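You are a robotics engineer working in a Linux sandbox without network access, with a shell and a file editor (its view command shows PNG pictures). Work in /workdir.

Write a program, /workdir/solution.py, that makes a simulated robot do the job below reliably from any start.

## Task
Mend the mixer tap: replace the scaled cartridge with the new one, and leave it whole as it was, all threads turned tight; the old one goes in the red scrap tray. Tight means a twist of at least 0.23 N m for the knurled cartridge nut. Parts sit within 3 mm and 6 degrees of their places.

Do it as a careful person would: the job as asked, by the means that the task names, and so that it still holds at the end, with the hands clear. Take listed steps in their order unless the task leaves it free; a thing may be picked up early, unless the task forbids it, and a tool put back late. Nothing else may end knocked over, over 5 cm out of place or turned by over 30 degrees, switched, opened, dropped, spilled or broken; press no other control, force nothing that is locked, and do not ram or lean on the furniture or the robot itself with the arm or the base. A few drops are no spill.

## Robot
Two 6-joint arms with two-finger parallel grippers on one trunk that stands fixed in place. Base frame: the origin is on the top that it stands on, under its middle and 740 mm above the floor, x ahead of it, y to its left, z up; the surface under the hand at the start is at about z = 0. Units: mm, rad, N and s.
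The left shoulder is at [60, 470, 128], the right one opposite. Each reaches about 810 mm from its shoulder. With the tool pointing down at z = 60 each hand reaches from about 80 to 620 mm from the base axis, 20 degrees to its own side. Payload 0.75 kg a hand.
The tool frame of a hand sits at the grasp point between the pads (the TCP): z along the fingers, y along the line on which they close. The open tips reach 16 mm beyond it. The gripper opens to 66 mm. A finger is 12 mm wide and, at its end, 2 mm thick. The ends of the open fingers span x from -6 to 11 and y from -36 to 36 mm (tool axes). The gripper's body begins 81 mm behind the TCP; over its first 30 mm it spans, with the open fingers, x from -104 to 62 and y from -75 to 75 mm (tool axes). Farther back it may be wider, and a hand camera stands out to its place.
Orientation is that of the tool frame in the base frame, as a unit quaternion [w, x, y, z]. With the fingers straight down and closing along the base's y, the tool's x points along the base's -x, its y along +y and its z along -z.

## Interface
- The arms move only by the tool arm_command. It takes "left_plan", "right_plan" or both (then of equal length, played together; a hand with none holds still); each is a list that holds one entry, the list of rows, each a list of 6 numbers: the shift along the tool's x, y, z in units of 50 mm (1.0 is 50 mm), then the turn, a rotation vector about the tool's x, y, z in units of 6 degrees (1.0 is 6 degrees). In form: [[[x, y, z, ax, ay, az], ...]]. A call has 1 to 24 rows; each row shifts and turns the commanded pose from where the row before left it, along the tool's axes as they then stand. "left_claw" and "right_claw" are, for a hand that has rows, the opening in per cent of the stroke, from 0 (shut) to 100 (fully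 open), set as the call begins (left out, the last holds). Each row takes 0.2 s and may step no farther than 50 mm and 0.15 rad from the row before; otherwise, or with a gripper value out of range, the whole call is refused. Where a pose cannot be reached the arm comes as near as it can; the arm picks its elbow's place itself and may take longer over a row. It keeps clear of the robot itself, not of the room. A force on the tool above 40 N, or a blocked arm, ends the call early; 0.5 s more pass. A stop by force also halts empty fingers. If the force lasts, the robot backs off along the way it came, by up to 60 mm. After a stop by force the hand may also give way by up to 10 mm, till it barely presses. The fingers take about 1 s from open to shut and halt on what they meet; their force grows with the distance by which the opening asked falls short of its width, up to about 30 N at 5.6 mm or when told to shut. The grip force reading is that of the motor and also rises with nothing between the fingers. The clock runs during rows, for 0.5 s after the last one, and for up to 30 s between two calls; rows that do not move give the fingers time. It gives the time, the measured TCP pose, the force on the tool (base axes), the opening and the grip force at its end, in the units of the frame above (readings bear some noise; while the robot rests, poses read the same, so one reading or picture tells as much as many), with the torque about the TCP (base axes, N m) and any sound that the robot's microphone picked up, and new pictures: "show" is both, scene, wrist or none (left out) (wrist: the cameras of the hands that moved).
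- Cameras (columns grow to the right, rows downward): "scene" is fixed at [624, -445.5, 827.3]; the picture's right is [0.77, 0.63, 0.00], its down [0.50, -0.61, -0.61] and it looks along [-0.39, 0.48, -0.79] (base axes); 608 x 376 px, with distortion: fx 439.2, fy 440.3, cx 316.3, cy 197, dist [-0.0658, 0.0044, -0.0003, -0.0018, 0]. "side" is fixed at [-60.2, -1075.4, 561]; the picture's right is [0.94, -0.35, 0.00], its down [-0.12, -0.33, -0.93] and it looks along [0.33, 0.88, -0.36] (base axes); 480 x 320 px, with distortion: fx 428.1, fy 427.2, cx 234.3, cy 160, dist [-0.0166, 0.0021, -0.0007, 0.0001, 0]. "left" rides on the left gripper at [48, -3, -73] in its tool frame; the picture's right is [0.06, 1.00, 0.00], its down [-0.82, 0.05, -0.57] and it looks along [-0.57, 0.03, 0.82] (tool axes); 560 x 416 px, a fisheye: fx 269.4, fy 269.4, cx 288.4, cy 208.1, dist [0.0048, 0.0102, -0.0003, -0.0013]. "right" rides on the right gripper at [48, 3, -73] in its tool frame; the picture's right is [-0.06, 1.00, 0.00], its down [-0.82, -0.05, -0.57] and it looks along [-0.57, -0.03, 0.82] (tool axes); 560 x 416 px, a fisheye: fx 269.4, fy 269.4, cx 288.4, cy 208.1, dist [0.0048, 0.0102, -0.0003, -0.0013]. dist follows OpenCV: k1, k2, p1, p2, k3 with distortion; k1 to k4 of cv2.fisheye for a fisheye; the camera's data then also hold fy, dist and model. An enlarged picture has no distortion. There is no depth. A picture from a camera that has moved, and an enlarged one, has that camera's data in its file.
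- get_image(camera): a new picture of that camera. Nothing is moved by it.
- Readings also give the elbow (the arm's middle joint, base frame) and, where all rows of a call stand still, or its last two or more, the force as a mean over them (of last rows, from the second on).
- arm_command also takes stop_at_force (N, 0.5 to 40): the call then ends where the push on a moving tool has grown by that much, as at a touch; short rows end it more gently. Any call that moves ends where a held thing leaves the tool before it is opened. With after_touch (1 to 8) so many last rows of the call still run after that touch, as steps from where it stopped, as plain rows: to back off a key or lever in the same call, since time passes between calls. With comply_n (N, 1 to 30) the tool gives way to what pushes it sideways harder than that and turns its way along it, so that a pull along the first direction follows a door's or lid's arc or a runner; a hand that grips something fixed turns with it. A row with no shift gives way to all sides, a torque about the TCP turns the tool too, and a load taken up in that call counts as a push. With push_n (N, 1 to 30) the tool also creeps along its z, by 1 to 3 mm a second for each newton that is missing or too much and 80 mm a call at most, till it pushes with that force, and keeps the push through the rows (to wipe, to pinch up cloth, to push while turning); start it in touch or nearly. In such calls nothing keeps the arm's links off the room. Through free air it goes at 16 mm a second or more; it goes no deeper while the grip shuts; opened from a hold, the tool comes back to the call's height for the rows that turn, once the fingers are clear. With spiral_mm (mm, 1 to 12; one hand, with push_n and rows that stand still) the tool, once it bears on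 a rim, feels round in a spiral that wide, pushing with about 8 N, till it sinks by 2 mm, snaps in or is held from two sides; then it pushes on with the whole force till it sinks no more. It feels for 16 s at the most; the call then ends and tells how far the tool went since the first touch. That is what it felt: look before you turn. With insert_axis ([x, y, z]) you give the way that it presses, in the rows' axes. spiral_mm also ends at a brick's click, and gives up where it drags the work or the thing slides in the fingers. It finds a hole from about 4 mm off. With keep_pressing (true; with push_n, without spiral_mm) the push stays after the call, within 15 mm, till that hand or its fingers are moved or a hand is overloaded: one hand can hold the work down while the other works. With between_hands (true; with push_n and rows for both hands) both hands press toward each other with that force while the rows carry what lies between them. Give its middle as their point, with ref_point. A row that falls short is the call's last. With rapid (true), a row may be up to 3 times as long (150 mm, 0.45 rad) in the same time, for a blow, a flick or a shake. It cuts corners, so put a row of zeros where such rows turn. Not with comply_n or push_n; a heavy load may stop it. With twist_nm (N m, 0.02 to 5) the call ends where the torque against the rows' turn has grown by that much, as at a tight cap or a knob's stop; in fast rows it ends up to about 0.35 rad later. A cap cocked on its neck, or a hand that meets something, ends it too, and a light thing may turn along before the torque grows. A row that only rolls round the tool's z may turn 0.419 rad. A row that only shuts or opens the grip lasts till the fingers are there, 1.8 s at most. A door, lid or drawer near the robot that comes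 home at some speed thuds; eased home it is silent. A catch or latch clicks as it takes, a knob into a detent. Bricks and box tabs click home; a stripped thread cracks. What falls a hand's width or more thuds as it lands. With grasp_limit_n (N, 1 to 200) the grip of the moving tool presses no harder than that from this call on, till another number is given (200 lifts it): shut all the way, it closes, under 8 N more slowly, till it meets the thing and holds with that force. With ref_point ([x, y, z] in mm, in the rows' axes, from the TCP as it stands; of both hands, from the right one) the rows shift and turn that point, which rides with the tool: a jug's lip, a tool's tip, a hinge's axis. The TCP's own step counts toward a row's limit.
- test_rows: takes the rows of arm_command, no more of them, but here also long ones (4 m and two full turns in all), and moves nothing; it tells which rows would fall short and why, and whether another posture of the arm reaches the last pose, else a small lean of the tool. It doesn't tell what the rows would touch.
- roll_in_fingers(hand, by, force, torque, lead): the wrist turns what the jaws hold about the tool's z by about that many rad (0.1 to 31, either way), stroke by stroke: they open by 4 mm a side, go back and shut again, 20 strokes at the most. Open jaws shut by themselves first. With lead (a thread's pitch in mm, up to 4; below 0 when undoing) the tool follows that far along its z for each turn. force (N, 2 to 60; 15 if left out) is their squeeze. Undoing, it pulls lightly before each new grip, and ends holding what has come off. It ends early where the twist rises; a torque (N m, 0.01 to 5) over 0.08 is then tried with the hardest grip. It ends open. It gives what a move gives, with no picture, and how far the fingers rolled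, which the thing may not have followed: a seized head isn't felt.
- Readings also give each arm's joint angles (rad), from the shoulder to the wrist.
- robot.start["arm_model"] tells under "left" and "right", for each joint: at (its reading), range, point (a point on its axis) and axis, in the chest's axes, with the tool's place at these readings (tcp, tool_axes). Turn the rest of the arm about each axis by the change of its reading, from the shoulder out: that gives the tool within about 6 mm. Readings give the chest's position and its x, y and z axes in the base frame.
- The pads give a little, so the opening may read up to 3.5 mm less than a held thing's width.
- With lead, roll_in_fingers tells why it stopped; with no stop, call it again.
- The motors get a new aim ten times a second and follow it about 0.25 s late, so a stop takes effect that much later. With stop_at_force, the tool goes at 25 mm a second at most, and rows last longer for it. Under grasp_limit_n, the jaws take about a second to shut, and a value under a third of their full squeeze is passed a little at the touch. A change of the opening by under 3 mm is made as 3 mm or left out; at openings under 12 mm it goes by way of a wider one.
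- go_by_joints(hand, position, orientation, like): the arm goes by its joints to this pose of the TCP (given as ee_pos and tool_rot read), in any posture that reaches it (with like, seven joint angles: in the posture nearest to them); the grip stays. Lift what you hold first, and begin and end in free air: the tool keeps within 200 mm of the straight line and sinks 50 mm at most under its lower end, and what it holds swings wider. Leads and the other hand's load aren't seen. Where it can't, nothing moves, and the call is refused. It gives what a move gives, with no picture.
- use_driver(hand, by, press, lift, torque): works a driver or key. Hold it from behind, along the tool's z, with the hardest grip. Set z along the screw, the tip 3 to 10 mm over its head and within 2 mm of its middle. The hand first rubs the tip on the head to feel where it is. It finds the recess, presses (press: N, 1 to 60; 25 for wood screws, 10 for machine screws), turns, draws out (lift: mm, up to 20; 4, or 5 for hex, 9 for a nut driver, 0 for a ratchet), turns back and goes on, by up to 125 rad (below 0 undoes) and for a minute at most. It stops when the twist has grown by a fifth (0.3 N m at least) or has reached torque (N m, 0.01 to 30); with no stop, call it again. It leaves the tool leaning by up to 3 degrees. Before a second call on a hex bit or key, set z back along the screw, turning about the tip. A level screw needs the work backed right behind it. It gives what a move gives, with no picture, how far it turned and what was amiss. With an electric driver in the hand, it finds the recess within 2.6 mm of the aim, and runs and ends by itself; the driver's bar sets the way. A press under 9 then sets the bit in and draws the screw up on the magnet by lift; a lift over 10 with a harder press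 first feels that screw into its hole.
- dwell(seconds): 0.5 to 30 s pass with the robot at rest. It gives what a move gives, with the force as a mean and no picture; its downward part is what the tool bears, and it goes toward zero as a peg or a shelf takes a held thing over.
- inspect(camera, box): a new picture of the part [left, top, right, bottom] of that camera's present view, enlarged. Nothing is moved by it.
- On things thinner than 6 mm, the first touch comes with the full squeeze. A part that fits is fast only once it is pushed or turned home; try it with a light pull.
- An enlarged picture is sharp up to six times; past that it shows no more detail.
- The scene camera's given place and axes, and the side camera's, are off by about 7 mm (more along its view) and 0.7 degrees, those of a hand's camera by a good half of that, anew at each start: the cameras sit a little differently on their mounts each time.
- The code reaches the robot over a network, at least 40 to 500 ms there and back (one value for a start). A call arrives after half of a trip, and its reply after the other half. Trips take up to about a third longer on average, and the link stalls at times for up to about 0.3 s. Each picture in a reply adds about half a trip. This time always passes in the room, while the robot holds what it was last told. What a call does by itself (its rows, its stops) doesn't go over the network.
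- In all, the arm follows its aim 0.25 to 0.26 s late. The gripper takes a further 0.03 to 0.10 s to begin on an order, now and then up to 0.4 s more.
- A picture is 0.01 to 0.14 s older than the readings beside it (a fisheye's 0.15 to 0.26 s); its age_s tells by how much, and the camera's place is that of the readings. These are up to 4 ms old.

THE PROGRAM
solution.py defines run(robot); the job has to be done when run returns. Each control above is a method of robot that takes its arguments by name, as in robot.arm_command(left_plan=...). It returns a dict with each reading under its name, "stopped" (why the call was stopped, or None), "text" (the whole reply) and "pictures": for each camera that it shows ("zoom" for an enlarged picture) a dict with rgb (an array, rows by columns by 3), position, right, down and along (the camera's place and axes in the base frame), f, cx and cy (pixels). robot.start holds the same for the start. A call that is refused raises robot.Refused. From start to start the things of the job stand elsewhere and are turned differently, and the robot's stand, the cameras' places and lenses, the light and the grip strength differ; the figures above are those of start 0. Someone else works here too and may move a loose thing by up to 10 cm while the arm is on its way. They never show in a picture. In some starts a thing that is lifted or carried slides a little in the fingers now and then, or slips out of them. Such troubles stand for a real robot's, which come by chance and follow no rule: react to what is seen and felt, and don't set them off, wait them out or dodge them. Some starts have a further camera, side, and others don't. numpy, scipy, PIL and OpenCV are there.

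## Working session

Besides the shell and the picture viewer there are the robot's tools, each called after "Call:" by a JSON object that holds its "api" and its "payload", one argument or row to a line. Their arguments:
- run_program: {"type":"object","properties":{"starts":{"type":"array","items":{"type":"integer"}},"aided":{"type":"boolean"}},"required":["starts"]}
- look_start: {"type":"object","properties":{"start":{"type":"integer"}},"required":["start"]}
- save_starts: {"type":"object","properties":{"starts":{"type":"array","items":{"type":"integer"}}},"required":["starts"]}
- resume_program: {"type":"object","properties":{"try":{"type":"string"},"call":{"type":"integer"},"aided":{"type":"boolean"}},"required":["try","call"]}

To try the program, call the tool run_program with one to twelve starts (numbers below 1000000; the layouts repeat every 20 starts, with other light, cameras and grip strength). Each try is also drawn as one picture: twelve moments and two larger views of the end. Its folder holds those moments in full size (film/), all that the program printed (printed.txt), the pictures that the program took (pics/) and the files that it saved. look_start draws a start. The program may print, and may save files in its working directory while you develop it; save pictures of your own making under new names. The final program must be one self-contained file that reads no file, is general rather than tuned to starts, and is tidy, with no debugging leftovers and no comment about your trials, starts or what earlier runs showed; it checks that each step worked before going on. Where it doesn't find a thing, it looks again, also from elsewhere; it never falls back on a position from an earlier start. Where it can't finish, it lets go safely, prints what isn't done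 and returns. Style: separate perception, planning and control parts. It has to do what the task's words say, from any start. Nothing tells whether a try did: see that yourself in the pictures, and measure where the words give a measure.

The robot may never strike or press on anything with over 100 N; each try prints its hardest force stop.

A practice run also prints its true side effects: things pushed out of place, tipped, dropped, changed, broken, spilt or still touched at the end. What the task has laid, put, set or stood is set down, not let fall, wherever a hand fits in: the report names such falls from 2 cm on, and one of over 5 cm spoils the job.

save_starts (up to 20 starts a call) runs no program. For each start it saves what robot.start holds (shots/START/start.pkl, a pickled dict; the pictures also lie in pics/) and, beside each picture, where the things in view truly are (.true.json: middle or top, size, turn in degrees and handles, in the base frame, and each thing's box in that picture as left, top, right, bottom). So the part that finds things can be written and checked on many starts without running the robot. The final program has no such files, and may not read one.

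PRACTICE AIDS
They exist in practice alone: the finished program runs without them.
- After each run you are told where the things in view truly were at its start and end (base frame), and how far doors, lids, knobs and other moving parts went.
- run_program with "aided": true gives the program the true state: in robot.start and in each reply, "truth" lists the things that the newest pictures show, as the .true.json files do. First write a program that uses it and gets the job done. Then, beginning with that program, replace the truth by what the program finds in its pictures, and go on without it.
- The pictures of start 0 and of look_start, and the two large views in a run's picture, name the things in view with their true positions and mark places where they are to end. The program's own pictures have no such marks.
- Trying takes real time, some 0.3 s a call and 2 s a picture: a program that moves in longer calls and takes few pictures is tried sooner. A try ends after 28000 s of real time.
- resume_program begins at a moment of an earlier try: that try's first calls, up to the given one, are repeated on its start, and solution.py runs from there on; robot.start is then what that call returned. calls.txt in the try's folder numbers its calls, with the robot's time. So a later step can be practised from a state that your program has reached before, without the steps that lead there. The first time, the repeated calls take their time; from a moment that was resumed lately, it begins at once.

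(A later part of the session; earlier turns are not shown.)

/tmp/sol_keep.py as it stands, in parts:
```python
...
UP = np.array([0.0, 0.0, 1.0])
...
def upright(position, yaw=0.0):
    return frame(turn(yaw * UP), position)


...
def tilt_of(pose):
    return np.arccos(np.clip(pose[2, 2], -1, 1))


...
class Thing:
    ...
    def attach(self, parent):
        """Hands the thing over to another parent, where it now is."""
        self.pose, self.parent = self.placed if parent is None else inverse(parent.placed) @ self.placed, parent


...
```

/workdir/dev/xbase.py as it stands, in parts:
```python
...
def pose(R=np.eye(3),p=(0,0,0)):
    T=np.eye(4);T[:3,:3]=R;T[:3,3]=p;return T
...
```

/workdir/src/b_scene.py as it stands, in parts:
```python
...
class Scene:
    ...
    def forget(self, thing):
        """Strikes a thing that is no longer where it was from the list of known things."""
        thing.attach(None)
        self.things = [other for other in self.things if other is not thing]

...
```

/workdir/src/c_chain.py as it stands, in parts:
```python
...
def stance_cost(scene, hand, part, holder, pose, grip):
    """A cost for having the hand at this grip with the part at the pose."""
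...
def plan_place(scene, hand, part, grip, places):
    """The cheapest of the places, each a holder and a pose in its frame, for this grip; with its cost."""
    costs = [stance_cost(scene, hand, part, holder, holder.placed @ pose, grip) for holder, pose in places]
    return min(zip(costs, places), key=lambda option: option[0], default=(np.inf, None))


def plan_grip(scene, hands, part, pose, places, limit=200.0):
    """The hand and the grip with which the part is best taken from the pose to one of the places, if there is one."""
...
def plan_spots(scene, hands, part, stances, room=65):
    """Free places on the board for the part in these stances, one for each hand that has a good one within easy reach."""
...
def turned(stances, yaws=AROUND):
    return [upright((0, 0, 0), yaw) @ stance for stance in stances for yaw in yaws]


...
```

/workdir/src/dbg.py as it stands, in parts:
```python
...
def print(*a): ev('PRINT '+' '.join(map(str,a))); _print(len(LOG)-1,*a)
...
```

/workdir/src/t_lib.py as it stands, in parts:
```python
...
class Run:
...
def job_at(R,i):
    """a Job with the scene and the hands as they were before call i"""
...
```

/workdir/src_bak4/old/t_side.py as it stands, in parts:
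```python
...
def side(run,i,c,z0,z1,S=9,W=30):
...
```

```bash
cd /workdir/src; cat d_arm.py b_scene.py
```

```text
# ----------------------------------------------------------------------------------------------------------------------
# Control: the hands
# ----------------------------------------------------------------------------------------------------------------------

class Hand(Thing):
    """One arm with its gripper and camera. Its pose is the true one: the readings, corrected by what the camera saw."""

    PLAY = np.array([1.2, 11.0, 3.0, 2.0, 2.5, 1.2]) * 1e-3
    STIFFNESS = np.array([100, 240, 170, 50, 150, 12]) * 1e3

    def __init__(self, robot, side, base, reply):
        super().__init__(side + " hand", Shape())
        self.robot, self.side, self.base = robot, side, base
        self.nominal, self.chain = Chain(robot.start, side, base), Chain(robot.start, side, base)
        self.normal, self.evidence = np.diag(np.r_[np.full(6, 0.03), np.full(3, 15)] ** -2), np.zeros(9)
        self.slack, self.load, self.parked, self.heard = np.zeros(6), None, False, ""
        self.read(reply)
        self.lens = View(reply["pictures"][side])
        self.camera = Thing("camera", Shape(), base @ self.lens.pose)
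        self.camera.attach(self)

    def call(self, control, **arguments):
        try:
            return getattr(self.robot, control)(**arguments)
        except self.robot.Refused as refusal:
            raise Trouble(f"a call was refused: {refusal}")

    def read(self, reply):
        w, x, y, z = reply[self.side + "_tool_rot"]
        tool = self.base @ frame(Rotation.from_quat([x, y, z, w]).as_matrix(), reply[self.side + "_ee_pos"])
        joints = np.array(reply[self.side + "_joint angles"])[self.chain.moving]
        pose, jacobian = self.nominal.forward(joints)
        self.joints = joints + np.linalg.solve(jacobian, gap(tool, pose))
        self.pose = self.chain.forward(self.joints)[0]
        self.opening, self.wrist = reply[self.side + "_opening"], self.chain.spin * self.joints[5]
        self.push, self.twist = reply[self.side + "_contact_force"][2], reply[self.side + "_wrist_torque"][2]
        self.heard += str(reply.get("heard") or "")

    def learn(self, fully):
        """Takes the present pose, as a picture gave it, for the truth. A full view also tells of the joints' offsets."""
        if fully:
            pose, jacobian = self.nominal.forward(self.joints)
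            weights = np.repeat([1.0, 250.0], 3)
            slope = np.c_[jacobian, np.eye(6, 3)] * weights[:, None]
            self.normal += slope.T @ slope
            self.evidence += slope.T @ (gap(self.pose, pose) * weights)
            self.chain.offsets = np.linalg.solve(self.normal, self.evidence)[:6]
        self.chain.rest = np.zeros(6)
        self.chain.rest = gap(self.pose, self.chain.forward(self.joints)[0])

    def over(self, point, height, lean=0.0):
        """The pose at this height over the point, heading away from the shoulder."""
        return pointing_down([*point[:2], height], np.arctan2(*(point - self.chain.points[0])[1::-1]), lean)

    def outline(self):
        """Points on the outside of the hand and round what it holds."""
        points = hand_points(self.opening)
        if self.load:
            corners = [self.load.footprint + height * UP for height in (0, self.load.height)]
            points = np.concatenate([points, carry(self.load.pose, np.concatenate(corners))])
        return points

    def view(self, picture):
        view = View(picture)
        for outline in finger_outlines(self.opening):
            view.cover(carry(inverse(self.camera.pose), loop(outline, 3)[None, :, 0]), 0.012)
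        return view

    def settle(self):
        """Pictures are older than the readings, so the arm has to stand for a moment before one is taken."""
        self.read(self.call("dwell", seconds=0.6))

    def wide_view(self):
        return self.view(self.call("get_image", camera=self.side)["pictures"][self.side])

    def close_view(self, point, radius):
        seen_at = carry(inverse(self.camera.placed), point)
        half = min(130, self.lens.focal[0] * radius / np.linalg.norm(seen_at))
        middle = np.clip(self.lens.project(seen_at), half, self.lens.size - half)
        box = [int(value) for value in np.r_[middle - half, middle + half]]
        return self.view(self.call("inspect", camera=self.side, box=box)["pictures"]["zoom"])

    def run(self, rows, opening=None, **options):
        """Runs rows given in mm and rad; gives the reason if the call was stopped."""
        rows = (np.array(rows) / np.repeat([50, np.radians(6)], 3)).tolist()
        if opening is not None:
            options[self.side + "_claw"] = float(100 * opening / 66)
        reply = self.call("arm_command", **{self.side + "_plan": [rows]}, **options)
        self.read(reply)
        if reply["stopped"] or "push_n" in options:
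            self.slack[:] = 0
        if self.load and self.opening < self.load.width - 4:
            raise Trouble(f"the {self.load.name} slipped out of the fingers")
        return reply["stopped"]

    def set_fingers(self, opening):
        self.run(np.zeros((2, 6)), opening)

    def roll(self, angle, pace, **options):
        """Turns the last joint alone, counterclockwise as seen from above; gives the reason if it was stopped."""
        count = int(np.ceil(abs(angle) / pace))
        rows = grid(about_z=np.full(count, -angle / max(count, 1)))
        for first in range(0, count, 24):
            stopped = self.run(rows[first:first + 24], **options)
            if stopped:
                return stopped

    def _slack_after(self, travel, slack):
        """Friction leaves each joint behind its aim, by the slack, on the side from which it came."""
        ahead = np.sign(travel) * np.maximum(self.PLAY, np.sign(travel) * slack)
        return np.where(np.abs(travel) > 3e-4, ahead, slack)

    def _aim_at(self, aims, opening=None, **options):
        """Leads the joints' aims through these angles; tells if it was stopped."""
        poses = [self.nominal.forward(aim)[0] for aim in [self.joints + self.slack, *aims]]
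        moves = [inverse(before) @ after for before, after in zip(poses, poses[1:])]
        stopped = self.run([np.r_[move[:3, 3], turn_of(move[:3, :3])] for move in moves], opening, **options)
        if not stopped:
            self.slack = aims[-1] - self.joints
        return stopped

    def bear(self, force):
        """Sets the joints' aims off from where they stand, so that the hand bears straight up with this force."""
        torques = force * self.chain.forward(self.joints)[1][2]
        aim, last = self.joints + torques / self.STIFFNESS + np.tanh(torques / 500) * self.PLAY, self.joints + self.slack
        return self._aim_at(np.linspace(last, aim, 3 + int(np.abs(aim - last).sum() / 0.04))[1:])

    def tug(self, by):
        """One brisk pull straight up; the inertia of what the load is stuck on keeps that in its place."""
        lift = self.chain.forward(self.joints)[1][2]
        give = lift / self.STIFFNESS
        self._aim_at([self.joints + self.slack + by * give / (lift @ give)], rapid=True)

    def follow(self, path, opening=None):
        """Moves through these joint angles, taking up the slack of each joint that turns back; tells if it was stopped."""
        for first in range(0, len(path), 24):
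            start = joints = self.joints
            slack, aims = self.slack, []
            for goal in path[first:first + 24]:
                slack, joints = self._slack_after(goal - joints, slack), goal
                aims.append(joints + slack)
            stopped = self._aim_at(aims, opening)
            if stopped:
                return stopped
            moved = np.abs(self.joints - start) > 1.5e-3
            self.slack = np.where(moved, np.sign(slack) * self.PLAY, self.slack).clip(-2 * self.PLAY, 2 * self.PLAY)

    def trim(self, change, point):
        """The joints' travel for a small change at the point, and the rise that it gives.

        A joint that has to turn back lands less surely, and is left alone if the others can do its work.
        """
        tolerance = np.array([0.3, 0.3, 1.5, 0.015, 0.015, 0.015])
        jacobian = self.chain.forward(self.joints)[1]
        jacobian[:3] += np.cross(jacobian[3:].T, point - self.pose[:3, 3]).T
        slope, wanted, options = jacobian / tolerance[:, None], change / tolerance, []
        for used in itertools.product((0, 1), repeat=6):
            part = slope * used
            travel = np.linalg.solve(part.T @ part + 100 * np.eye(6), part.T @ wanted)
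            doubt = 0.12 * self.PLAY * used + 0.25 * np.abs(self._slack_after(travel, self.slack) - self.slack)
            options.append((np.sum((part @ travel - wanted) ** 2) + np.sum((slope * doubt) ** 2), tuple(travel)))
        travel = np.array(min(options)[1])
        return travel, jacobian[2] @ travel

    def creep(self, goal, pace, tolerance=np.inf, force=13.0):
        """Brings the hand, or what it holds, up or down to the goal, keeping it in line; tells whether it got there.

        It gives up, and eases off, when the hand stays behind its aim against this force.
        """
        thing, owed, spare = self.load or self, 0.0, 3
        way = np.sign(goal[2, 3] - thing.placed[2, 3])
        while owed < 2 or (-way * self.push < force and owed < 2.5 * force):
            change, height = gap(goal, thing.placed), thing.placed[2, 3]
            if change[2] * way < 1.5:
                spare, overshot = spare - 1, change[2] * way < -2.5 - tolerance
                if spare < 0 or np.hypot(*change[:2]) < tolerance and not overshot:
                    return True
                way = -way if overshot else way
            change[2] = way * np.clip(change[2] * way, 0, pace)
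            travel, rise = self.trim(change, thing.placed[:3, 3])
            if self.follow(np.linspace(self.joints, self.joints + travel, 3 + int(np.abs(travel).sum() / 0.08))[1:]):
                return False
            asked, gained = max(rise * way, 0.5), max((thing.placed[2, 3] - height) * way, 0)
            owed = 0.0 if gained > 0.6 * asked and -way * self.push < 10 else max(0.0, owed + asked - gained)
        self.run(np.tile(np.r_[-way * owed / 4 * self.pose[2, :3], 0, 0, 0], (4, 1)))
        self.slack[:] = 0
        return False

    def press(self, force, **options):
        """Pushes straight down with this force."""
        return self.run(np.zeros((8, 6)), push_n=force, insert_axis=(-self.pose[2, :3]).tolist(), **options)


ROUND, FOUND = 360, 0.5
AROUND, SQUARE = np.arange(12) * np.pi / 6, np.arange(4) * np.pi / 2


class Part(Thing):
    """A loose part of the tap.

    seat, entry and clear are the heights of its foot where it sits on the tap, where its close fit begins and where it
    is free of the tap. The pads hold it at the height hold over its foot, where it is width wide, from one of the
    headings. It may be mounted in any of the turns. It is laid once a hand has set it down, as against let it fall.
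    """

    def __init__(self, name, shape, seat, entry, clear, hold, width, sides, headings, turns):
        super().__init__(name, shape, sides=sides)
        self.seat, self.entry, self.clear, self.hold, self.width = seat, entry, clear, hold, width
        self.headings, self.turns, self.rest = headings, turns, seat
        self.laid, self.failed_grips = False, []
        self.radius, self.height = shape.cylinders[0][0], max(solid[-1] for solid in [*shape.cylinders, *shape.boxes])
        points = grid(steps(84, 12), steps(24, 12), 17)[:, :3]
        self.footprint = points[shape.distance(points) < 5] * [1, 1, 0]
        self.lying = [frame(turn([0, np.pi / 2, 0]), [-self.height / 2, 0, self.radius])]
        self.inverted = [frame(turn([np.pi, 0, 0]), self.height * UP)] if self.height < 2 * self.radius else []

    @property
    def stands(self):
        return tilt_of(self.placed) < 0.7

    def sits(self):
        """Tells whether the part, as measured on the tap, is in its place. A short edge tells less surely of a turn."""
        turned = 0 if self.sides == ROUND else abs(wrapped(yaw_of(self.pose), 2 * np.pi / self.sides)) / np.sqrt(self.sides)
        off = self.pose[:3, 3] - self.rest * UP
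        return np.hypot(*off[:2]) < 2.5 and off[2] < 2.5 and max(turned, tilt_of(self.pose)) < np.radians(4.5)


class Scene:
    """What is known of the things on the board. A thing is found when the share FOUND of its edges is met."""

    def __init__(self):
        self.board, self.tap, self.tray = Thing("board", BOARD), Thing("tap", TAP), Thing("scrap tray", TRAY, sides=2)
        along_handle = np.r_[steps(0.5, 0.25), steps(0.5, 0.25) + np.pi]
        self.lever = Part("lever", LEVER, 145, 159, 159, 13.5, 39, 1, along_handle, [0])
        self.cover = Part("cover", COVER, 107, 134, 159, 21, 47, ROUND, AROUND, [0])
        self.nut = Part("nut", NUT, 108, 120, 159, 15.5, 39.4, ROUND, AROUND, AROUND)
        self.old = Part("old cartridge", OLD_CARTRIDGE, 101, 117, 117, 50, 7, 4, SQUARE, SQUARE)
        self.new = Part("new cartridge", NEW_CARTRIDGE, 101, 117, 117, 50, 7, 4, SQUARE, SQUARE)
        self.nut.rest = 113
        self.lever.lying = [self.lever.lying[0] @ upright((0, 0, 0), roll) for roll in (-1.72, 1.72)]
        self.things = [self.board, self.tap, self.lever, self.cover, self.nut, self.old]
        for part in self.things[2:]:
            part.parent, part.pose = self.tap, upright(part.seat * UP)

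    @property
    def landmarks(self):
        return [self.board, self.tap] + [thing for thing in self.things if thing.parent is self.tap]

    def in_tray(self, point):
        return self.tray in self.things and (np.abs(carry(inverse(self.tray.pose), point)[:2]) < (42, 55)).all()

    def floor(self, point):
        """The height of what a thing at this point would rest on."""
        if point[2] > BLOCK_TOP:
            return BLOCK_TOP
        on_board = -150 < point[0] < 130 and abs(point[1]) < 330
        return BOARD_TOP * on_board + TRAY_FLOOR * self.in_tray(point)

    def has_room(self, thing, pose):
        """Tells whether the thing could rest at the pose: not inside the tap, and not in the air beside it."""
        way = self.tap.shape.distance(carry(inverse(self.tap.pose) @ pose, thing.shape.middle[None]))[0]
        return 6 < way and (way < 35 or carry(pose, thing.shape.middle)[2] < BLOCK_TOP)

    def forget(self, thing):
        """Strikes a thing that is no longer where it was from the list of known things."""
        thing.attach(None)
        self.things = [other for other in self.things if other is not thing]

    def locate(self, camera, views, doubt=3.0):
        """Corrects the pose of the camera's hand, which is off by about doubt mm, by the edges of board and tap."""
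        spreads = {camera.parent: np.repeat([doubt, doubt / 200], 3)}
        if views[0].fisheye:
            fit(camera, views[:1], [self.board], self.things, spreads, np.geomspace(0.012 * min(doubt, 5), 0.008, 4))
            spreads[self.tap] = np.array([2, 2, 0, 0, 0, 0.03])
        return fit(camera, views, self.landmarks, self.things, spreads, [0.025, 0.014, 0.008, 0.004])

    def locate_anew(self, camera, view):
        """The same for a hand whose pose is only roughly known."""
        turns = grid(about_x=steps(0.2, 0.02), about_y=steps(0.2, 0.02), about_z=steps(0.15, 0.03))
        search(camera, view, self.board, self.things, camera.parent, turns, 0.022)
        self.locate(camera, [view], 15)
        return self.locate(camera, [view])

    def follow_tap(self, camera, view):
        """Looks for a tap that has been shifted, first near by and then farther off; tells whether it was found."""
        before, mm = self.tap.pose, 1 / np.linalg.norm(self.tap.pose[:3, 3] + 60 * UP - camera.placed[:3, 3])
        for span, swing in ((20, 0.3), (110, 0.7)):
            turned = [nudged(before, change) for change in grid(about_z=steps(swing, 0.1))]
            self.tap.pose = self.sweep(camera, view, self.tap, turned, span, mm)[0]
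            if self.measure(camera, [view], self.tap, [2, 2, 0, 0, 0, 0.05]) >= FOUND + 0.1:
                return True
            self.tap.pose = before
        return False

    def sweep(self, camera, view, thing, poses, span, mm):
        """Shifts each of the poses by up to span to where the thing's edges stand out most; gives them, the best first."""
        tries, pitch = [], max(2, span / 36)
        for thing.pose in poses:
            shifts = grid(steps(span, pitch), steps(span, pitch))
            tries.append((search(camera, view, thing, self.things, thing, shifts, 0.75 * pitch * mm), thing.pose))
        return [pose for _, pose in sorted(tries, key=lambda entry: -entry[0])]

    def measure(self, camera, views, thing, spread):
        """Fits the thing to the pictures, within about this spread, if it is there; gives the share of its edges met."""
        erect = abs(thing.pose[2, 2]) > 0.8
        hand, spread = camera.parent, np.minimum(spread, [np.inf] * 5 + [1.25 / thing.sides if erect else 0.1])
        before, mm = (hand.pose, thing.pose), 1 / np.linalg.norm(thing.placed[:3, 3] - camera.placed[:3, 3])
        search(camera, views[-1], thing, self.things, thing, grid(*(steps(2.5 * s, 1) for s in spread[:3])), 0.8 * mm, 140)
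        if spread[5] > 0.2:
            fit(camera, views, [thing], self.things, {thing: spread * [1, 1, 1, 1, 1, 0]}, np.array([2, 1]) * mm)
        search(camera, views[-1], thing, self.things, thing, grid(about_z=steps(2.5 * spread[5], 0.02)), 0.6 * mm, 400)
        if not erect and thing.sides == 4 and thing.parent is None:
            rolls = np.outer(steps(np.pi / 4, 0.1), np.r_[0, 0, 0, thing.pose[:3, 2]])
            search(camera, views[-1], thing, self.things, thing, rolls, 0.6 * mm, 400)
        targets = list(dict.fromkeys([thing] + self.landmarks))
        spreads = {hand: np.repeat([1, 0.004], 3), thing: spread}
        share, count = fit(camera, views, targets, self.things, spreads, np.array([2.5, 1.5, 1, 0.6, 0.5]) * mm)[thing]
        share *= min(1, count / 40)
        if share < FOUND:
            hand.pose, thing.pose = before
        return share

    def best_of(self, camera, views, thing, poses, spread, least=FOUND):
        """Measures the thing starting from each of the poses and keeps the best result; tells whether it was found."""
        hand, tries = camera.parent, [(least, camera.parent.pose, thing.pose)]
        for thing.pose in poses:
            hand.pose = tries[0][1]
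            tries.append((self.measure(camera, views, thing, spread), hand.pose, thing.pose))
        share, hand.pose, thing.pose = max(tries, key=lambda entry: entry[0])
        return share > least

    def likely_places(self, camera, view, thing):
        """The places on and round the board where the picture shows something like the thing, the likeliest first."""
        xs, ys = steps(240, 3), steps(420, 3)
        points = grid(xs, ys, 25)[:, :3]
        pixels, eye = view.project(carry(inverse(camera.placed), points)), camera.placed[:3, 3]
        free = view.shows(pixels) & (np.linalg.norm(points - eye, axis=1) < 480)
        for other in self.things:
            inward = inverse(other.placed)
            free &= ~other.shape.hides(carry(inward, points), carry(inward, eye), 5)
        ground = eye + (points - eye) * (eye[2] - BOARD_TOP) / (eye[2] - 25)
        beyond = np.maximum(np.abs(ground[:, 0] + 10) - 140, np.abs(ground[:, 1]) - 330)
        regions = [(beyond < -8, 1.0), ((beyond > 8) & (ground[:, 0] < 140), 0.3)]
        if self.tray in self.things:
            off_tray = (np.abs(carry(inverse(self.tray.pose), points)[:, :2]) - (42, 55)).max(1)
            regions = [(region & (off_tray > 12), weight) for region, weight in regions] + [(off_tray < -4, 0.5)]
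        colours, oddness = view.sample(pixels).reshape(len(xs), len(ys), 3), 0
        for region, weight in regions:
            mask = np.float32(region & free).reshape(len(xs), len(ys), 1)
            usual = cv2.blur(colours * mask, (45, 45)) / (cv2.blur(mask, (45, 45))[..., None] + 1e-6)
            oddness = oddness + weight * mask[..., 0] * thing.shape.tint(colours, usual).clip(0)
        aside = np.linalg.norm(carry(inverse(camera.parent.pose), points)[:, :2], axis=1)
        oddness, places = cv2.GaussianBlur(oddness, (0, 0), 3).ravel() / (1 + (aside / 150) ** 2), []
        while len(places) < 3 and oddness.max() > 1.5:
            places.append(points[oddness.argmax()])
            oddness[np.linalg.norm(points - places[-1], axis=1) < 50] = 0
        ledge = carry(self.tap.pose, [0, np.copysign(42, eye[1] - self.tap.pose[1, 3]), BLOCK_TOP + 16])
        return places + [ledge] * bool(thing.pose[2, 3] > BLOCK_TOP - 5 and np.linalg.norm(ledge - eye) < 300)

    def recognise(self, camera, view, thing, place):
        """Tells whether the thing is near the place, and if so takes note of how it stands or lies."""
        before, mm = thing.pose, 1 / np.linalg.norm(place - camera.placed[:3, 3])
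        foot, poses = np.r_[place[:2], self.floor(place)], []
        for other in self.things:
            for edge, _ in visible_edges(other, camera, self.things):
                view.cover(carry(inverse(camera.placed) @ other.placed, edge), 5 * mm)
        self.things = self.things + [thing]
        stances = [np.eye(4)] + (thing.lying + thing.inverted if isinstance(thing, Part) else [])
        for stance in stances:
            stance = nudged(stance, np.r_[-carry(stance, thing.shape.middle)[:2], 0, 0, 0, 0])
            yaws = steps(np.pi / (thing.sides if abs(stance[2, 2]) > 0.8 else 1), 0.1)
            poses += self.sweep(camera, view, thing, [upright(foot, yaw) @ stance for yaw in yaws], 44, mm)[:3]
        poses = [pose for pose in poses if self.has_room(thing, pose)]
        if self.best_of(camera, [view], thing, poses, [2, 2, 0, 0, 0, 2], FOUND + 0.1):
            return True
        self.forget(thing)
        thing.pose = before
        return False
```

```bash
cd /workdir/src; cat a_geo.py b_see.py b_shapes.py; cat t21.py
```

```text
"""Replaces the cartridge of a mixer tap.

The program has four parts: geometry, perception (edge models fitted to the pictures), planning (grips, places
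and paths) and control (the arms and the steps of the job). Lengths are in mm and angles in rad. Poses are 4 x 4
matrices in the frame of the work board: its origin is on the table under the tap, x points to the back, z up.
"""

import itertools

import cv2
import numpy as np
from scipy.spatial.transform import Rotation


class Trouble(Exception):
    """A step did not work, but may be tried again."""


class Fatal(Exception):
    """The job cannot be finished."""


# ----------------------------------------------------------------------------------------------------------------------
# Geometry
# ----------------------------------------------------------------------------------------------------------------------

UP = np.array([0.0, 0.0, 1.0])


def turn(vector):
    vector = np.asarray(vector, float)
    return cv2.Rodrigues(vector)[0] if vector.ndim == 1 else Rotation.from_rotvec(vector).as_matrix()


def turn_of(matrix):
    return Rotation.from_matrix(matrix).as_rotvec()


def frame(rotation=np.eye(3), position=(0, 0, 0)):
    result = np.zeros(np.shape(position)[:-1] + (4, 4))
    result[..., :3, :3], result[..., :3, 3], result[..., 3, 3] = rotation, position, 1
    return result


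def inverse(pose):
    return np.linalg.inv(pose)


def carry(pose, points):
    return np.asarray(points, float) @ pose[:3, :3].T + pose[:3, 3]


def nudged(pose, change):
    """The pose shifted by change[:3] and turned about its own origin by change[3:]; also for many changes at once."""
    return frame(turn(change[..., 3:]) @ pose[:3, :3], pose[:3, 3] + change[..., :3])


def gap(goal, pose):
    """The change that takes a pose to the goal."""
    return np.concatenate([goal[:3, 3] - pose[:3, 3], turn_of(goal[:3, :3] @ pose[:3, :3].T)])


def raised(pose, by):
    return frame(pose[:3, :3], pose[:3, 3] + by * UP)


def upright(position, yaw=0.0):
    return frame(turn(yaw * UP), position)


def yaw_of(pose):
    return np.arctan2(pose[1, 0] - pose[0, 1], pose[0, 0] + pose[1, 1])


def tilt_of(pose):
    return np.arccos(np.clip(pose[2, 2], -1, 1))


def pointing_down(position, heading=0.0, lean=0.0):
    """A tool pose with the fingers down, leaning toward the heading, which is also the way its camera looks."""
    return frame(turn(heading * UP) @ np.diag([-1.0, 1.0, -1.0]) @ turn([0, -lean, 0]), position)


def unit(vectors):
    vectors = np.asarray(vectors, float)
    return vectors / (np.linalg.norm(vectors, axis=-1, keepdims=True) + 1e-12)


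def wrapped(angle, period=2 * np.pi):
    return (angle + period / 2) % period - period / 2


def steps(half_width, pitch):
    return np.arange(-round(half_width / pitch), round(half_width / pitch) + 1) * pitch


def grid(x=0, y=0, z=0, about_x=0, about_y=0, about_z=0):
    """All changes that combine these values."""
    return np.stack(np.meshgrid(x, y, z, about_x, about_y, about_z, indexing="ij"), -1).reshape(-1, 6).astype(float)



# ----------------------------------------------------------------------------------------------------------------------
# Perception: pictures, shapes, and fitting the shapes' edges to the pictures
# ----------------------------------------------------------------------------------------------------------------------

class View:
    """One picture with its lens. Points are given in the camera's frame."""

    def __init__(self, picture):
        self.rgb = cv2.GaussianBlur(np.asarray(picture["rgb"], np.float32), (0, 0), 0.8)
        axes = np.array([picture["right"], picture["down"], picture["along"]]).T
        self.pose = frame(Rotation.from_matrix(axes).as_matrix(), picture["position"])
        self.focal = np.array([picture["f"], picture.get("fy", picture["f"])])
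        self.centre = np.array([picture["cx"], picture["cy"]])
        self.fisheye = picture.get("model") == "fisheye"
        self.dist = np.asarray(picture.get("dist", np.zeros(5)), float)
        self.size = np.array(self.rgb.shape[1::-1])
        self.usable = np.zeros(self.rgb.shape[:2], np.float32)
        self.usable[3:-3, 3:-3] = 1
        if self.fisheye:
            rows, columns = np.indices(self.usable.shape)
            self.usable[np.hypot(columns - self.centre[0], rows - self.centre[1]) > 1.07 * self.focal[0]] = 0

    def project(self, points):
        radius = np.hypot(points[..., 0], points[..., 1]) + 1e-9
        angle = np.arctan2(radius, points[..., 2])
        spread = np.minimum(angle, 1.8) if self.fisheye else np.tan(np.minimum(angle, 1.2))
        k, square = self.dist, spread ** 2
        higher = square ** 3 * (k[2] + k[3] * square) if self.fisheye else 0
        scale = spread * (1 + square * (k[0] + k[1] * square) + higher) / radius
        return points[..., :2] * scale[..., None] * self.focal + self.centre

    def sample(self, pixels, image=None):
        image = self.rgb if image is None else image
        flat = pixels.reshape(-1, 2).astype(np.float32)
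        flat = np.pad(flat, ((0, 1024 - len(flat) % 1024), (0, 0))).reshape(-1, 1024, 2)
        values = cv2.remap(image, flat, None, cv2.INTER_LINEAR).reshape(-1, *image.shape[2:])
        return values[:pixels.size // 2].reshape(*pixels.shape[:-1], *image.shape[2:])

    def shows(self, pixels):
        return self.sample(pixels, self.usable) > 0.99

    def cover(self, outlines, margin):
        """Leaves what lies within the outlines, or within this angle of them, out of all measurements."""
        corners = list(np.round(self.project(outlines)).astype(np.int32))
        cv2.fillPoly(self.usable, corners, 0)
        cv2.polylines(self.usable, corners, True, 0, int(2 * margin * self.focal[0]) + 1)


# How strongly the colours on an edge's inner and outer side speak for it.

def any_step(inner, outer):
    return np.linalg.norm(outer - inner, axis=-1) / 1.7


def dark_inside(inner, outer):
    return (outer - inner).mean(-1)


def more_of(tint):
    return lambda inner, outer: (inner - outer) @ np.float32(tint)


warm_inside, blue_inside = more_of([1, 0, -1]), more_of([-1, 0, 1])
red_inside, gold_inside = more_of([1, -1.5, 0.5]), more_of([0.3, 0.8, -1.2])


def wood_outside(inner, outer):
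    return np.minimum((outer - inner)[..., 1], 3 * warm_inside(outer, inner) + 10)


# An edge is an array of points, each paired with one a little farther on. It runs clockwise round its inner side.

def line(start, end, pitch=1.5):
    start, end = np.asarray(start, float), np.asarray(end, float)
    count = max(2, round(np.linalg.norm(end - start) / pitch))
    points = start + (np.arange(count)[:, None] + 0.5) / count * (end - start)
    return np.stack([points, points + 0.05 * unit(end - start)], 1)


def loop(corners, pitch=1.5):
    return np.concatenate([line(a, b, pitch) for a, b in zip(corners, np.roll(corners, -1, 0))])


def rectangle(x0, x1, y0, y1, z, pitch=1.5):
    return loop([(x0, y0, z), (x0, y1, z), (x1, y1, z), (x1, y0, z)], pitch)


def ring(radius, z, pitch=1.5, x=0.0, y=0.0):
    angles = np.linspace(0, 2 * np.pi, round(2 * np.pi * radius / pitch), endpoint=False)[:, None] - [0, 0.002]
    return np.stack([x + radius * np.cos(angles), y + radius * np.sin(angles), np.full_like(angles, z)], -1)


def flanks(radius, z0, z1, eye):
    """The two lines along which a cylinder's wall turns away from the eye."""
    bearing, spread = np.arctan2(eye[1], eye[0]), np.arccos(min(1, radius / np.hypot(eye[0], eye[1])))
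    right, left = ([radius * np.cos(a), radius * np.sin(a)] for a in (bearing + spread, bearing - spread))
    return np.concatenate([line(right + [z1], right + [z0]), line(left + [z0], left + [z1])])


class Shape:
    """A solid of upright cylinders (radius, z0, z1) and boxes (x0, x1, y0, y1, z0, z1), with the edges to look for.

    The edges of the underside count only in a view from the side or from below. The tint tells the solid from the board.
    """

    def __init__(self, cylinders=(), boxes=(), edges=(), underside=(), walls=(), tint=any_step):
        self.cylinders, self.boxes, self.walls, self.tint = cylinders, boxes, walls, tint
        self.edges, self.underside = list(edges), [(edge, any_step) for edge in underside]
        solids = np.reshape([*boxes, *((-r, r, -r, r, z0, z1) for r, z0, z1 in cylinders)] or np.zeros(6), (-1, 3, 2))
        self.middle = (solids.min((0, 2)) + solids.max((0, 2))) / 2

    def edges_from(self, eye):
        edges = self.edges + self.underside * bool(eye[2] - 20 < 0.4 * np.hypot(eye[0], eye[1]))
        edges = [(edge if eye[2] > edge[0, 0, 2] else edge[:, ::-1], test) for edge, test in edges]
        return edges + [(flanks(radius, z0, z1, eye), test) for radius, z0, z1, test in self.walls]

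    def hides(self, points, eye, margin):
        """Which points lie behind the solid, grown by the margin, as seen from the eye."""
        way = eye - points
        way[np.abs(way) < 1e-6] = 1e-6
        hidden = np.zeros(len(points), bool)
        for box in self.boxes:
            ends = (np.reshape(box, (3, 2)) + [-margin, margin] - points[..., None]) / way[..., None]
            hidden |= np.maximum(ends.min(2).max(1), 0) < np.minimum(ends.max(2).min(1), 1)
        square = (way[:, :2] ** 2).sum(1)
        nearest = -(way * points)[:, :2].sum(1) / square
        for radius, z0, z1 in self.cylinders:
            half = np.sqrt(np.maximum(nearest ** 2 + ((radius + margin) ** 2 - (points[:, :2] ** 2).sum(1)) / square, 0))
            ends = np.sort((np.array([z0 - margin, z1 + margin]) - points[:, 2:]) / way[:, 2:])
            hidden |= np.maximum(nearest - half, ends[:, 0]).clip(0) < np.minimum(nearest + half, ends[:, 1]).clip(None, 1)
        return hidden

    def distance(self, points):
        """How far each point is from the solid."""
        flat = np.c_[np.hypot(points[:, 0], points[:, 1]), points[:, 2]]
        outside = [flat - flat.clip([0, z0], [radius, z1]) for radius, z0, z1 in self.cylinders]
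        outside += [points - points.clip(box[::2], box[1::2]) for box in self.boxes]
        return np.sqrt(np.min([(way ** 2).sum(1) for way in outside], 0))


class Thing:
    """A shape at a pose in its parent's frame, or in the board's. It looks the same in sides positions about its axis."""

    def __init__(self, name, shape, pose=np.eye(4), parent=None, sides=1):
        self.name, self.shape, self.pose, self.parent, self.sides = name, shape, pose, parent, sides

    @property
    def placed(self):
        return self.pose if self.parent is None else self.parent.placed @ self.pose

    def attach(self, parent):
        """Hands the thing over to another parent, where it now is."""
        self.pose, self.parent = self.placed if parent is None else inverse(parent.placed) @ self.placed, parent


def visible_edges(thing, camera, things):
    """The thing's edges, in its own frame, without the stretches that are hidden from the camera."""
    eye, placed = camera.placed[:3, 3], thing.placed
    edges = thing.shape.edges_from(carry(inverse(placed), eye))
    points = carry(placed, np.concatenate([edge[:, 0] for edge, _ in edges]))
    seen = np.ones(len(points), bool)
    for other in things:
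        inward = inverse(other.placed)
        margin = -0.25 if other is thing or other is thing.parent else 0.0 if other.parent is thing else 1.0
        seen &= ~other.shape.hides(carry(inward, points), carry(inward, eye), margin)
    parts = np.split(seen, np.cumsum([len(edge) for edge, _ in edges])[:-1])
    return [(edge[part], test) for (edge, test), part in zip(edges, parts) if part.any()]


def across_and_along(pixels):
    along = unit(pixels[..., 1, :] - pixels[..., 0, :])
    return along[..., ::-1] * [1, -1], along


def search(camera, view, target, things, mover, changes, reach, most=70):
    """Makes that one of the changes to the mover's pose with which the target's edges stand out most; gives its score.

    The reach is the angle from an edge at which the colours on its two sides are compared.
    """
    start, edges, width = mover.pose, visible_edges(target, camera, things), max(1.5, reach * view.focal[0])
    relative = inverse(camera.placed) @ target.placed
    mover.pose = nudged(start, changes)
    relatives = (inverse(camera.placed) @ target.placed).astype(np.float32)
    stride, scores = 1 + sum(len(edge) for edge, _ in edges) // most, np.zeros(len(changes))
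    for edge, test in edges:
        across = width * across_and_along(view.project(carry(relative, edge[::stride])))[0]
        pixels = view.project(np.float32(edge[::stride, 0]) @ relatives[:, :3, :3].swapaxes(1, 2) + relatives[:, None, :3, 3])
        strength = test(view.sample(pixels - across), view.sample(pixels + across))
        scores += stride * ((strength / (np.abs(strength) + 25) - 0.2) * view.shows(pixels)).sum(1)
    mover.pose = mover.pose[scores.argmax()]
    return scores.max()


def find_steps(view, pixels, reach, test):
    """The three clearest steps across each point of a projected edge: where they lie, and how far to trust them."""
    across, along = across_and_along(pixels)
    offsets = np.arange(-reach - 2, reach + 2.01, 0.5)
    track = pixels[:, :1] + offsets[:, None] * across[:, None]
    colours = sum(view.sample(track + side * along[:, None]) for side in (-1.5, 0, 1.5)) / 3
    strength = np.where(view.shows(track[:, 2:-2]), test(colours[:, :-4], colours[:, 4:]), np.inf)
    low, middle, high = (part.clip(None, 1e4) for part in (strength[:, :-2], strength[:, 1:-1], strength[:, 2:]))
    peaks = np.where((middle > low) & (middle >= high) & (middle > 4) & (middle < 1e4), middle, 0)
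    exact = offsets[3:-3] + 0.25 * (high - low) / np.maximum(2 * middle - low - high, 1e-6)
    best = np.argsort(-peaks, 1)[:, :3]
    peaks = np.take_along_axis(peaks, best, 1)
    places = (pixels[:, 0] * across).sum(1)[:, None] + np.take_along_axis(exact, best, 1)
    return across, places, peaks / (peaks + 12) * np.sqrt(peaks / (peaks[:, :1] + 1e-6))


def fit(camera, views, targets, things, spreads, reaches):
    """Adjusts the poses of the things in spreads, within about these spreads, till the targets' edges meet the pictures.

    The reaches are the angles over which steps are sought, round by round. Gives for each target the share
    of its visible edges that was found and the number of points in that share.
    """
    movers, first = list(spreads), [thing.pose for thing in spreads]
    spread = np.concatenate([spreads[thing] for thing in movers])
    basis = np.diag(spread)[spread > 0]
    state, found = np.zeros(len(basis)), {target: (0.0, 0) for target in targets}

    def apply(values):
        for thing, pose, change in zip(movers, first, (values @ basis).reshape(-1, 6)):
            thing.pose = nudged(pose, change)

    for reach in reaches:
        groups = []
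        for target in targets:
            edges, relative = visible_edges(target, camera, things), inverse(camera.placed) @ target.placed
            for view in views:
                marks = []
                for edge, test in edges:
                    pixels = view.project(carry(relative, edge))
                    shown = view.shows(pixels[:, 0])
                    if shown.any():
                        steps = find_steps(view, pixels[shown], max(2.5, reach * view.focal[0]), test)
                        marks.append((edge[shown, 0], *steps))
                if marks:
                    groups.append((target, view, *map(np.concatenate, zip(*marks))))
        if not groups:
            break

        def predicted(values):
            apply(values)
            inward = inverse(camera.placed)
            return np.concatenate([(view.project(carry(inward @ target.placed, points)) * across).sum(1)
                                   for target, view, points, across, _, _ in groups])

        places, trust = (np.concatenate([group[i] for group in groups]) for i in (4, 5))
        focal = np.concatenate([np.full(len(group[2]), group[1].focal[0]) for group in groups])
        finest = np.maximum(0.5, 0.0012 * focal)
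        base, origin, rows = predicted(state), state, np.arange(len(places))
        slope = np.stack([(predicted(state + 1e-3 * step) - base) * 1e3 for step in np.eye(len(state))], 1)
        for share in np.geomspace(1 / 2, 1 / 6, 6):
            width = np.maximum(share * reach * focal, finest)
            misses = (places - (base + slope @ (state - origin))[:, None]) / width[:, None]
            weights = trust / (1 + misses ** 2) ** 2
            choice, scaled = weights.argmax(1), slope / width[:, None]
            miss, weight = misses[rows, choice], 0.3 * weights[rows, choice]
            stiffness = scaled.T @ (scaled * weight[:, None]) + np.eye(len(state))
            state = state + np.linalg.solve(stiffness, scaled.T @ (weight * miss) - state)
        apply(state)
        met = (np.abs(miss * width) < 2 * finest) & (weight > 0)
        owner = np.concatenate([np.full(len(group[2]), targets.index(group[0])) for group in groups])
        found.update({targets[i]: (met[owner == i].mean(), met[owner == i].sum()) for i in set(owner)})
    return found


# ----------------------------------------------------------------------------------------------------------------------
# Perception: the things of the job, and finding them
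# ----------------------------------------------------------------------------------------------------------------------

BOARD_TOP, TRAY_FLOOR, BLOCK_TOP = 9.0, 4.0, 44.0
BOARD = Shape(boxes=[(79, 91, -156, -144, 9, 22)],
              edges=[(rectangle(-147, 127, -327, 327, 8, 6), wood_outside)])
TAP = Shape(cylinders=[(27, 44, 47.8), (24, 44, 106.3), (16, 106, 116.9)],
            boxes=[(-55, 55, -75, 75, 9, 17), (-40, 40, -56, 56, 17, 44), (-114, 0, -15, 15, 62, 100),
                   (40, 58, -22, 22, 17, 38)],
            edges=[(rectangle(-40, 40, -56, 56, 44, 2), warm_inside), (ring(27, 47.8), any_step),
                   (ring(24, 106.3), any_step), (ring(16, 116.9), any_step), (ring(13.9, 116.9), any_step)],
            walls=[(24, 55, 105, any_step)], tint=warm_inside)
TRAY = Shape(boxes=[(-42, -38, -55, 55, 0, 22), (38, 42, -55, 55, 0, 22), (-42, 42, -55, -51, 0, 22), (-42, 42, 51, 55, 0, 22)],
             edges=[(line(a + (22,), b + (22,), 3), red_inside) for a, b in
                    (((-42, -44), (-42, 44)), ((-31, 55), (31, 55)), ((42, 44), (42, -44)), ((31, -55), (-31, -55)))],
             tint=red_inside)
NUT = Shape(cylinders=[(20, 0, 26)],
            edges=[(ring(20.3, 0.5, 2.5), any_step), (ring(19.9, 26), any_step), (ring(10.4, 26.1), any_step)],
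            underside=[ring(16.9, 0)], walls=[(20.4, 2, 24, any_step)], tint=gold_inside)
COVER = Shape(cylinders=[(24, 0, 18), (22.8, 0, 31.3), (10.9, 0, 33.7)],
              edges=[(ring(24, 0.2, 2.5), any_step), (ring(22.8, 31.3), any_step), (ring(10.9, 33.7, 1), any_step)],
              underside=[ring(21.9, 0)], walls=[(24, 1, 16, any_step)])
LEVER = Shape(cylinders=[(20, 0.4, 20), (18, 0.4, 22)], boxes=[(-78, -10, -9, 9, 13, 20), (-78, -10, -6.5, 6.5, 13, 22)],
              edges=[(ring(19.9, 0.4, 2.5), any_step), (ring(20, 20), any_step), (ring(18, 22), any_step),
                     (ring(2, 22.3, 0.6, -12, 3), red_inside), (ring(2, 22.3, 0.6, -12, -3), blue_inside),
                     (line((-75, 6.5, 22), (-22, 6.5, 22)), any_step), (line((-22, -6.5, 22), (-75, -6.5, 22)), any_step)],
              underside=[rectangle(-4.3, 4.3, -4.3, 4.3, 0.4, 1),
                         line((-75, 6.5, 13), (-22, 6.5, 13)), line((-22, -6.5, 13), (-75, -6.5, 13))],
              walls=[(20, 2, 19, any_step)])


def cartridge(body, tint):
    corners = [(x, y) for x in (-3.9, 3.9) for y in (-3.9, 3.9)]
    return Shape(cylinders=[(12.5, 1, 29.8), (9.3, 29, 36.8)], boxes=[(-4, 4, -4, 4, 36, 57.2)],
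                 edges=[(ring(12.5, 1, 1), body), (ring(12.5, 29.8, 1), any_step), (ring(9.3, 36.8, 1), any_step),
                        (rectangle(-4, 4, -4, 4, 57.2, 0.8), any_step),
                        (np.concatenate([line(corner + (40,), corner + (56,), 1) for corner in corners]), any_step)],
                 walls=[(12.5, 2, 29, body), (9.3, 31, 36, any_step)], tint=tint)


NEW_CARTRIDGE, OLD_CARTRIDGE = cartridge(blue_inside, blue_inside), cartridge(any_step, warm_inside)

# The outline of one finger from the middle of its inner face, in the tool's frame.
FINGER = np.array([(9.44, -0.06, 16.59), (-1.54, -0.09, 16.63), (-25.49, 6.65, -49.78), (-27, 7, -62), (11, 60, -70),
                   (29, 60, -55), (21, 27, -40), (18.38, 24.64, -34.38), (8.83, 2.42, 15.03)])


def finger_outlines(opening):
    outline = FINGER + [0, opening / 2, 0]
    return outline, outline * [1, -1, 1]


def find_mount(view, nominal, opening):
    """Where the camera truly sits on its hand, from the fingers in its picture; None if they cannot be made out."""
    edges = []
    for outline, order in zip(finger_outlines(opening), (1, -1)):
        for a, b, low, high, pitch in ((0, 1, 0.15, 0.85, 1), (1, 2, 0.05, 0.9, 2.5), (7, 8, 0.2, 0.96, 1.8)):
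            ends = [outline[a] + share * (outline[b] - outline[a]) for share in (low, high)]
            edges.append(line(*ends[::order], pitch))
    fingers = Thing("fingers", Shape(edges=[(np.concatenate(edges), dark_inside)]))
    camera = Thing("camera", Shape(), nominal)
    search(camera, view, fingers, [], camera, grid(steps(12, 1), steps(11, 1), steps(12, 2)), 0.011)
    found = fit(camera, [view], [fingers], [], {camera: np.repeat([4, 0.004], 3)}, [0.022, 0.011, 0.011])
    return camera.pose if found[fingers][0] > 0.5 else None


def find_board(view):
    """The board's pose in the base frame, or None if the picture does not show it."""
    camera, board, tries = Thing("camera", Shape(), view.pose), Thing("board", BOARD), []
    for yaw in steps(0.8, 0.2):
        board.pose = upright([300, 0, 0], yaw)
        changes = grid(steps(180, 10), steps(200, 10), about_z=steps(0.08, 0.04))
        tries.append((search(camera, view, board, [], board, changes, 0.009, 60), board.pose))
    board.pose = max(tries, key=lambda entry: entry[0])[1]
    found = fit(camera, [view], [board], [], {board: np.array([10, 10, 5, 0, 0, 0.04])}, [0.02, 0.01, 0.006])
    board.pose[2, 3] = 0
    return board.pose if found[board][1] > 40 else None
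from t_lib import *
from multiprocessing import Pool
# planning for fallen parts at random poses
CASES=[('39_91',275),('39_88',300),('39_84',280),('39_86',270)]
def one(seed):
    rng=np.random.default_rng(seed); n,i=CASES[seed%4]; R=Run(n); J=job_at(R,i); sc=J.scene
    for h in J.hands: h.load=None
    name=['new','nut','cover','new','old'][seed%5]; p=getattr(sc,name); sc.forget(p)
    if name!='new': sc.new.parent,sc.new.pose=sc.tap,upright(101*UP)
    if name=='old': sc.forget(sc.new)
    if sc.nut is not p: sc.nut.attach(None); sc.nut.pose=upright([60,280,9])
    st=(p.inverted or p.lying)[0]
    while True:
        xy=rng.uniform([-130,-250 if name=='old' else -30],[120,30 if name=='old' else 280]); on=abs(xy[0])<40 and abs(xy[1])<56
        p.pose=upright([*xy,44 if on else sc.floor(np.r_[xy,25])],rng.uniform(0,6.3))@st
        pts=carry(p.pose,[[0,0,z] for z in (5,15,25)])
        if clearance(pts,sc.things)>min(p.radius-1,11 if name in('new','old') else 11) and (on or clearance(carry(p.pose,p.shape.middle[None]),sc.things)>p.radius-6): break
    sc.things.append(p); out=f'{seed} {name} {xy.round()} '; t0=time.process_time()
    for k in range(5):
        if p.stands or (name=='old' and k): break
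        places=[(sc.tray,raised(s,4)) for s in turned(p.lying)] if name=='old' else plan_stand_up(sc,J.hands,p)
        pose=resting(p); plan=plan_grip(sc,J.hands,p,pose,places)
        if plan is None: out+='NONE'; break
        h,g=plan; c=stance_cost(sc,h,p,None,pose,g); c2,(ho,po)=plan_place(sc,h,p,g,places); p.pose=ho.placed@po
        out+=f'| {h.side[0]} {180-57.3*tilt_of(pose@g):.0f}deg c{c:.0f}+{c2:.0f} -> t{57.3*tilt_of(p.pose):.0f} '
    return out+f' cpu {time.process_time()-t0:.0f}'
if __name__=='__main__':
    for o in Pool(2).imap(one,range(int(sys.argv[1]),int(sys.argv[2]))): print(o,flush=True)
```

```bash
cd /workdir/src; cat > t22.py <<'EOF'
from t_lib import *
from multiprocessing import Pool
CASES=[('39_91',275),('39_88',300),('39_84',280),('39_86',270)]
def best(sc,hands,p,pose,places,limit=400):
    plan=plan_grip(sc,hands,p,pose,places,limit)
    if plan is None: return None
    h,g=plan; tool=pose@g
    return h.side[0], round(180-57.3*tilt_of(tool)), round(stance_cost(sc,h,p,None,pose,g)), round(plan_place(sc,h,p,g,places)[0])
def one(seed):
    n,i=CASES[seed%4]; R=Run(n); J=job_at(R,i); sc=J.scene
    for h in J.hands: h.load=None
    name=['new','nut','cover','new','old'][seed%5]; p=getattr(sc,name); sc.forget(p)
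    sc.new.parent,sc.new.pose=sc.tap,upright(101*UP)
    if sc.nut is not p: sc.nut.attach(None); sc.nut.pose=upright([60,280,9])
    sc.things.append(p)
    def spots(stances):
        return [place for hand in J.hands for place in plan_spots(sc, [hand], p, turned(stances), 110)]
    up=spots([np.eye(4)]); ly=spots(p.lying); inv=spots(p.inverted)
    out=f'{seed} {name} spots {[tuple(x[1][:2,3]) for x in up[::12]]}\n'
    out+='ly->up '+str([best(sc,J.hands,p,l,up) for _,l in ly])+'\n'
    good=[(h,l) for h,l in ly if plan_grip(sc,J.hands,p,l,up,45)]
    out+=f'good {len(good)} inv->good '+str([best(sc,J.hands,p,l,good) for _,l in inv[::12]])+' inv->any '+str([best(sc,J.hands,p,l,ly) for _,l in inv[::12]])
    return out
if __name__=='__main__':
    for o in Pool(2).imap(one,[6,22,16,1]): print(o,flush=True)
EOF
time python3 t22.py
```

```text
6 nut spots [(np.float64(80.0), np.float64(200.0)), (np.float64(60.0), np.float64(180.0))]
ly->up [('l', 39, 90, 20), ('l', 51, 106, 3), ('l', 51, 68, 3), ('l', 51, 19, 3), ('l', 39, 1, 20), ('l', 51, 42, 3), ('l', 51, 33, 3), ('l', 51, 11, 3), ('l', 51, 36, 3), ('l', 51, 20, 3), ('l', 39, 75, 20), ('l', 39, 106, 20), ('l', 39, 70, 20), ('l', 51, 86, 3), ('l', 51, 48, 3), ('l', 51, 10, 3), ('l', 39, 3, 20), ('l', 51, 115, 3), ('l', 51, 31, 3), ('l', 51, 44, 3), ('l', 51, 115, 3), ('l', 51, 116, 3), ('l', 39, 76, 20), ('l', 39, 86, 20)]
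good 7 inv->good [('l', 45, 28, 31), ('l', 45, 25, 31)] inv->any [('l', 45, 28, 13), ('l', 45, 25, 13)]
22 cover spots [(np.float64(60.0), np.float64(180.0)), (np.float64(80.0), np.float64(-280.0))]
ly->up [('l', 45, 87, 1), ('l', 51, 82, 3), ('l', 51, 58, 3), ('l', 45, 22, 1), ('l', 51, 21, 3), ('l', 39, 34, 27), ('l', 51, 15, 3), ('l', 51, 44, 3), ('r', 45, 19, 30), ('r', 45, 19, 30), ('l', 39, 73, 27), ('l', 39, 86, 27), ('r', 39, 90, 9), ('r', 39, 106, 9), ('r', 39, 74, 9), ('r', 39, 11, 9), ('r', 51, 23, 13), ('r', 51, 42, 13), ('r', 45, 36, 30), None, ('r', 51, 72, 13), ('r', 39, 11, 9), ('r', 51, 64, 13), ('r', 45, 78, 30)]
good 5 inv->good [('l', 45, 16, 78), ('r', 45, 39, 25)] inv->any [('l', 45, 16, 42), ('r', 45, 39, 25)]
16 nut spots [(np.float64(-20.0), np.float64(280.0)), (np.float64(-100.0), np.float64(260.0))]
ly->up [('l', 39, 0, 15), ('l', 51, 10, 2), ('l', 51, 10, 2), None, None, None, ('l', 51, 11, 2), ('l', 51, 10, 2), ('l', 39, 1, 15), ('l', 39, 34, 15), ('l', 39, 86, 15), ('l', 39, 21, 15), ('l', 51, 12, 2), ('l', 51, 10, 2), ('l', 51, 378, 2), None, None, None, ('l', 39, 1, 15), ('l', 39, 1, 15), ('l', 39, 1, 15), ('l', 39, 1, 15), ('r', 51, 34, 25), ('l', 51, 44, 2)]
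good 13 inv->good [('l', 45, 52, 13), ('l', 39, 8, 10)] inv->any [('l', 45, 52, 13), ('l', 39, 8, 10)]
1 nut spots [(np.float64(60.0), np.float64(200.0)), (np.float64(80.0), np.float64(-280.0))]
ly->up [('l', 39, 70, 17), ('l', 51, 85, 2), ('l', 51, 49, 2), ('l', 51, 10, 2), ('l', 39, 2, 17), ('l', 51, 114, 2), ('l', 51, 28, 2), ('l', 51, 11, 2), ('l', 51, 109, 2), ('l', 51, 30, 2), ('l', 39, 55, 17), ('l', 39, 334, 17), ('r', 39, 135, 15), None, ('r', 39, 76, 15), ('r', 51, 19, 3), ('r', 51, 36, 3), ('r', 51, 39, 3), ('r', 51, 52, 3), ('r', 51, 16, 3), ('r', 51, 10, 3), ('r', 51, 19, 3), ('r', 51, 68, 3), ('r', 51, 106, 3)]
good 9 inv->good [('l', 45, 22, 13), ('r', 45, 40, 31)] inv->any [('l', 45, 22, 13), ('r', 45, 40, 13)]
real	1m32.892s
user	2m56.052s
sys	0m0.260s
```

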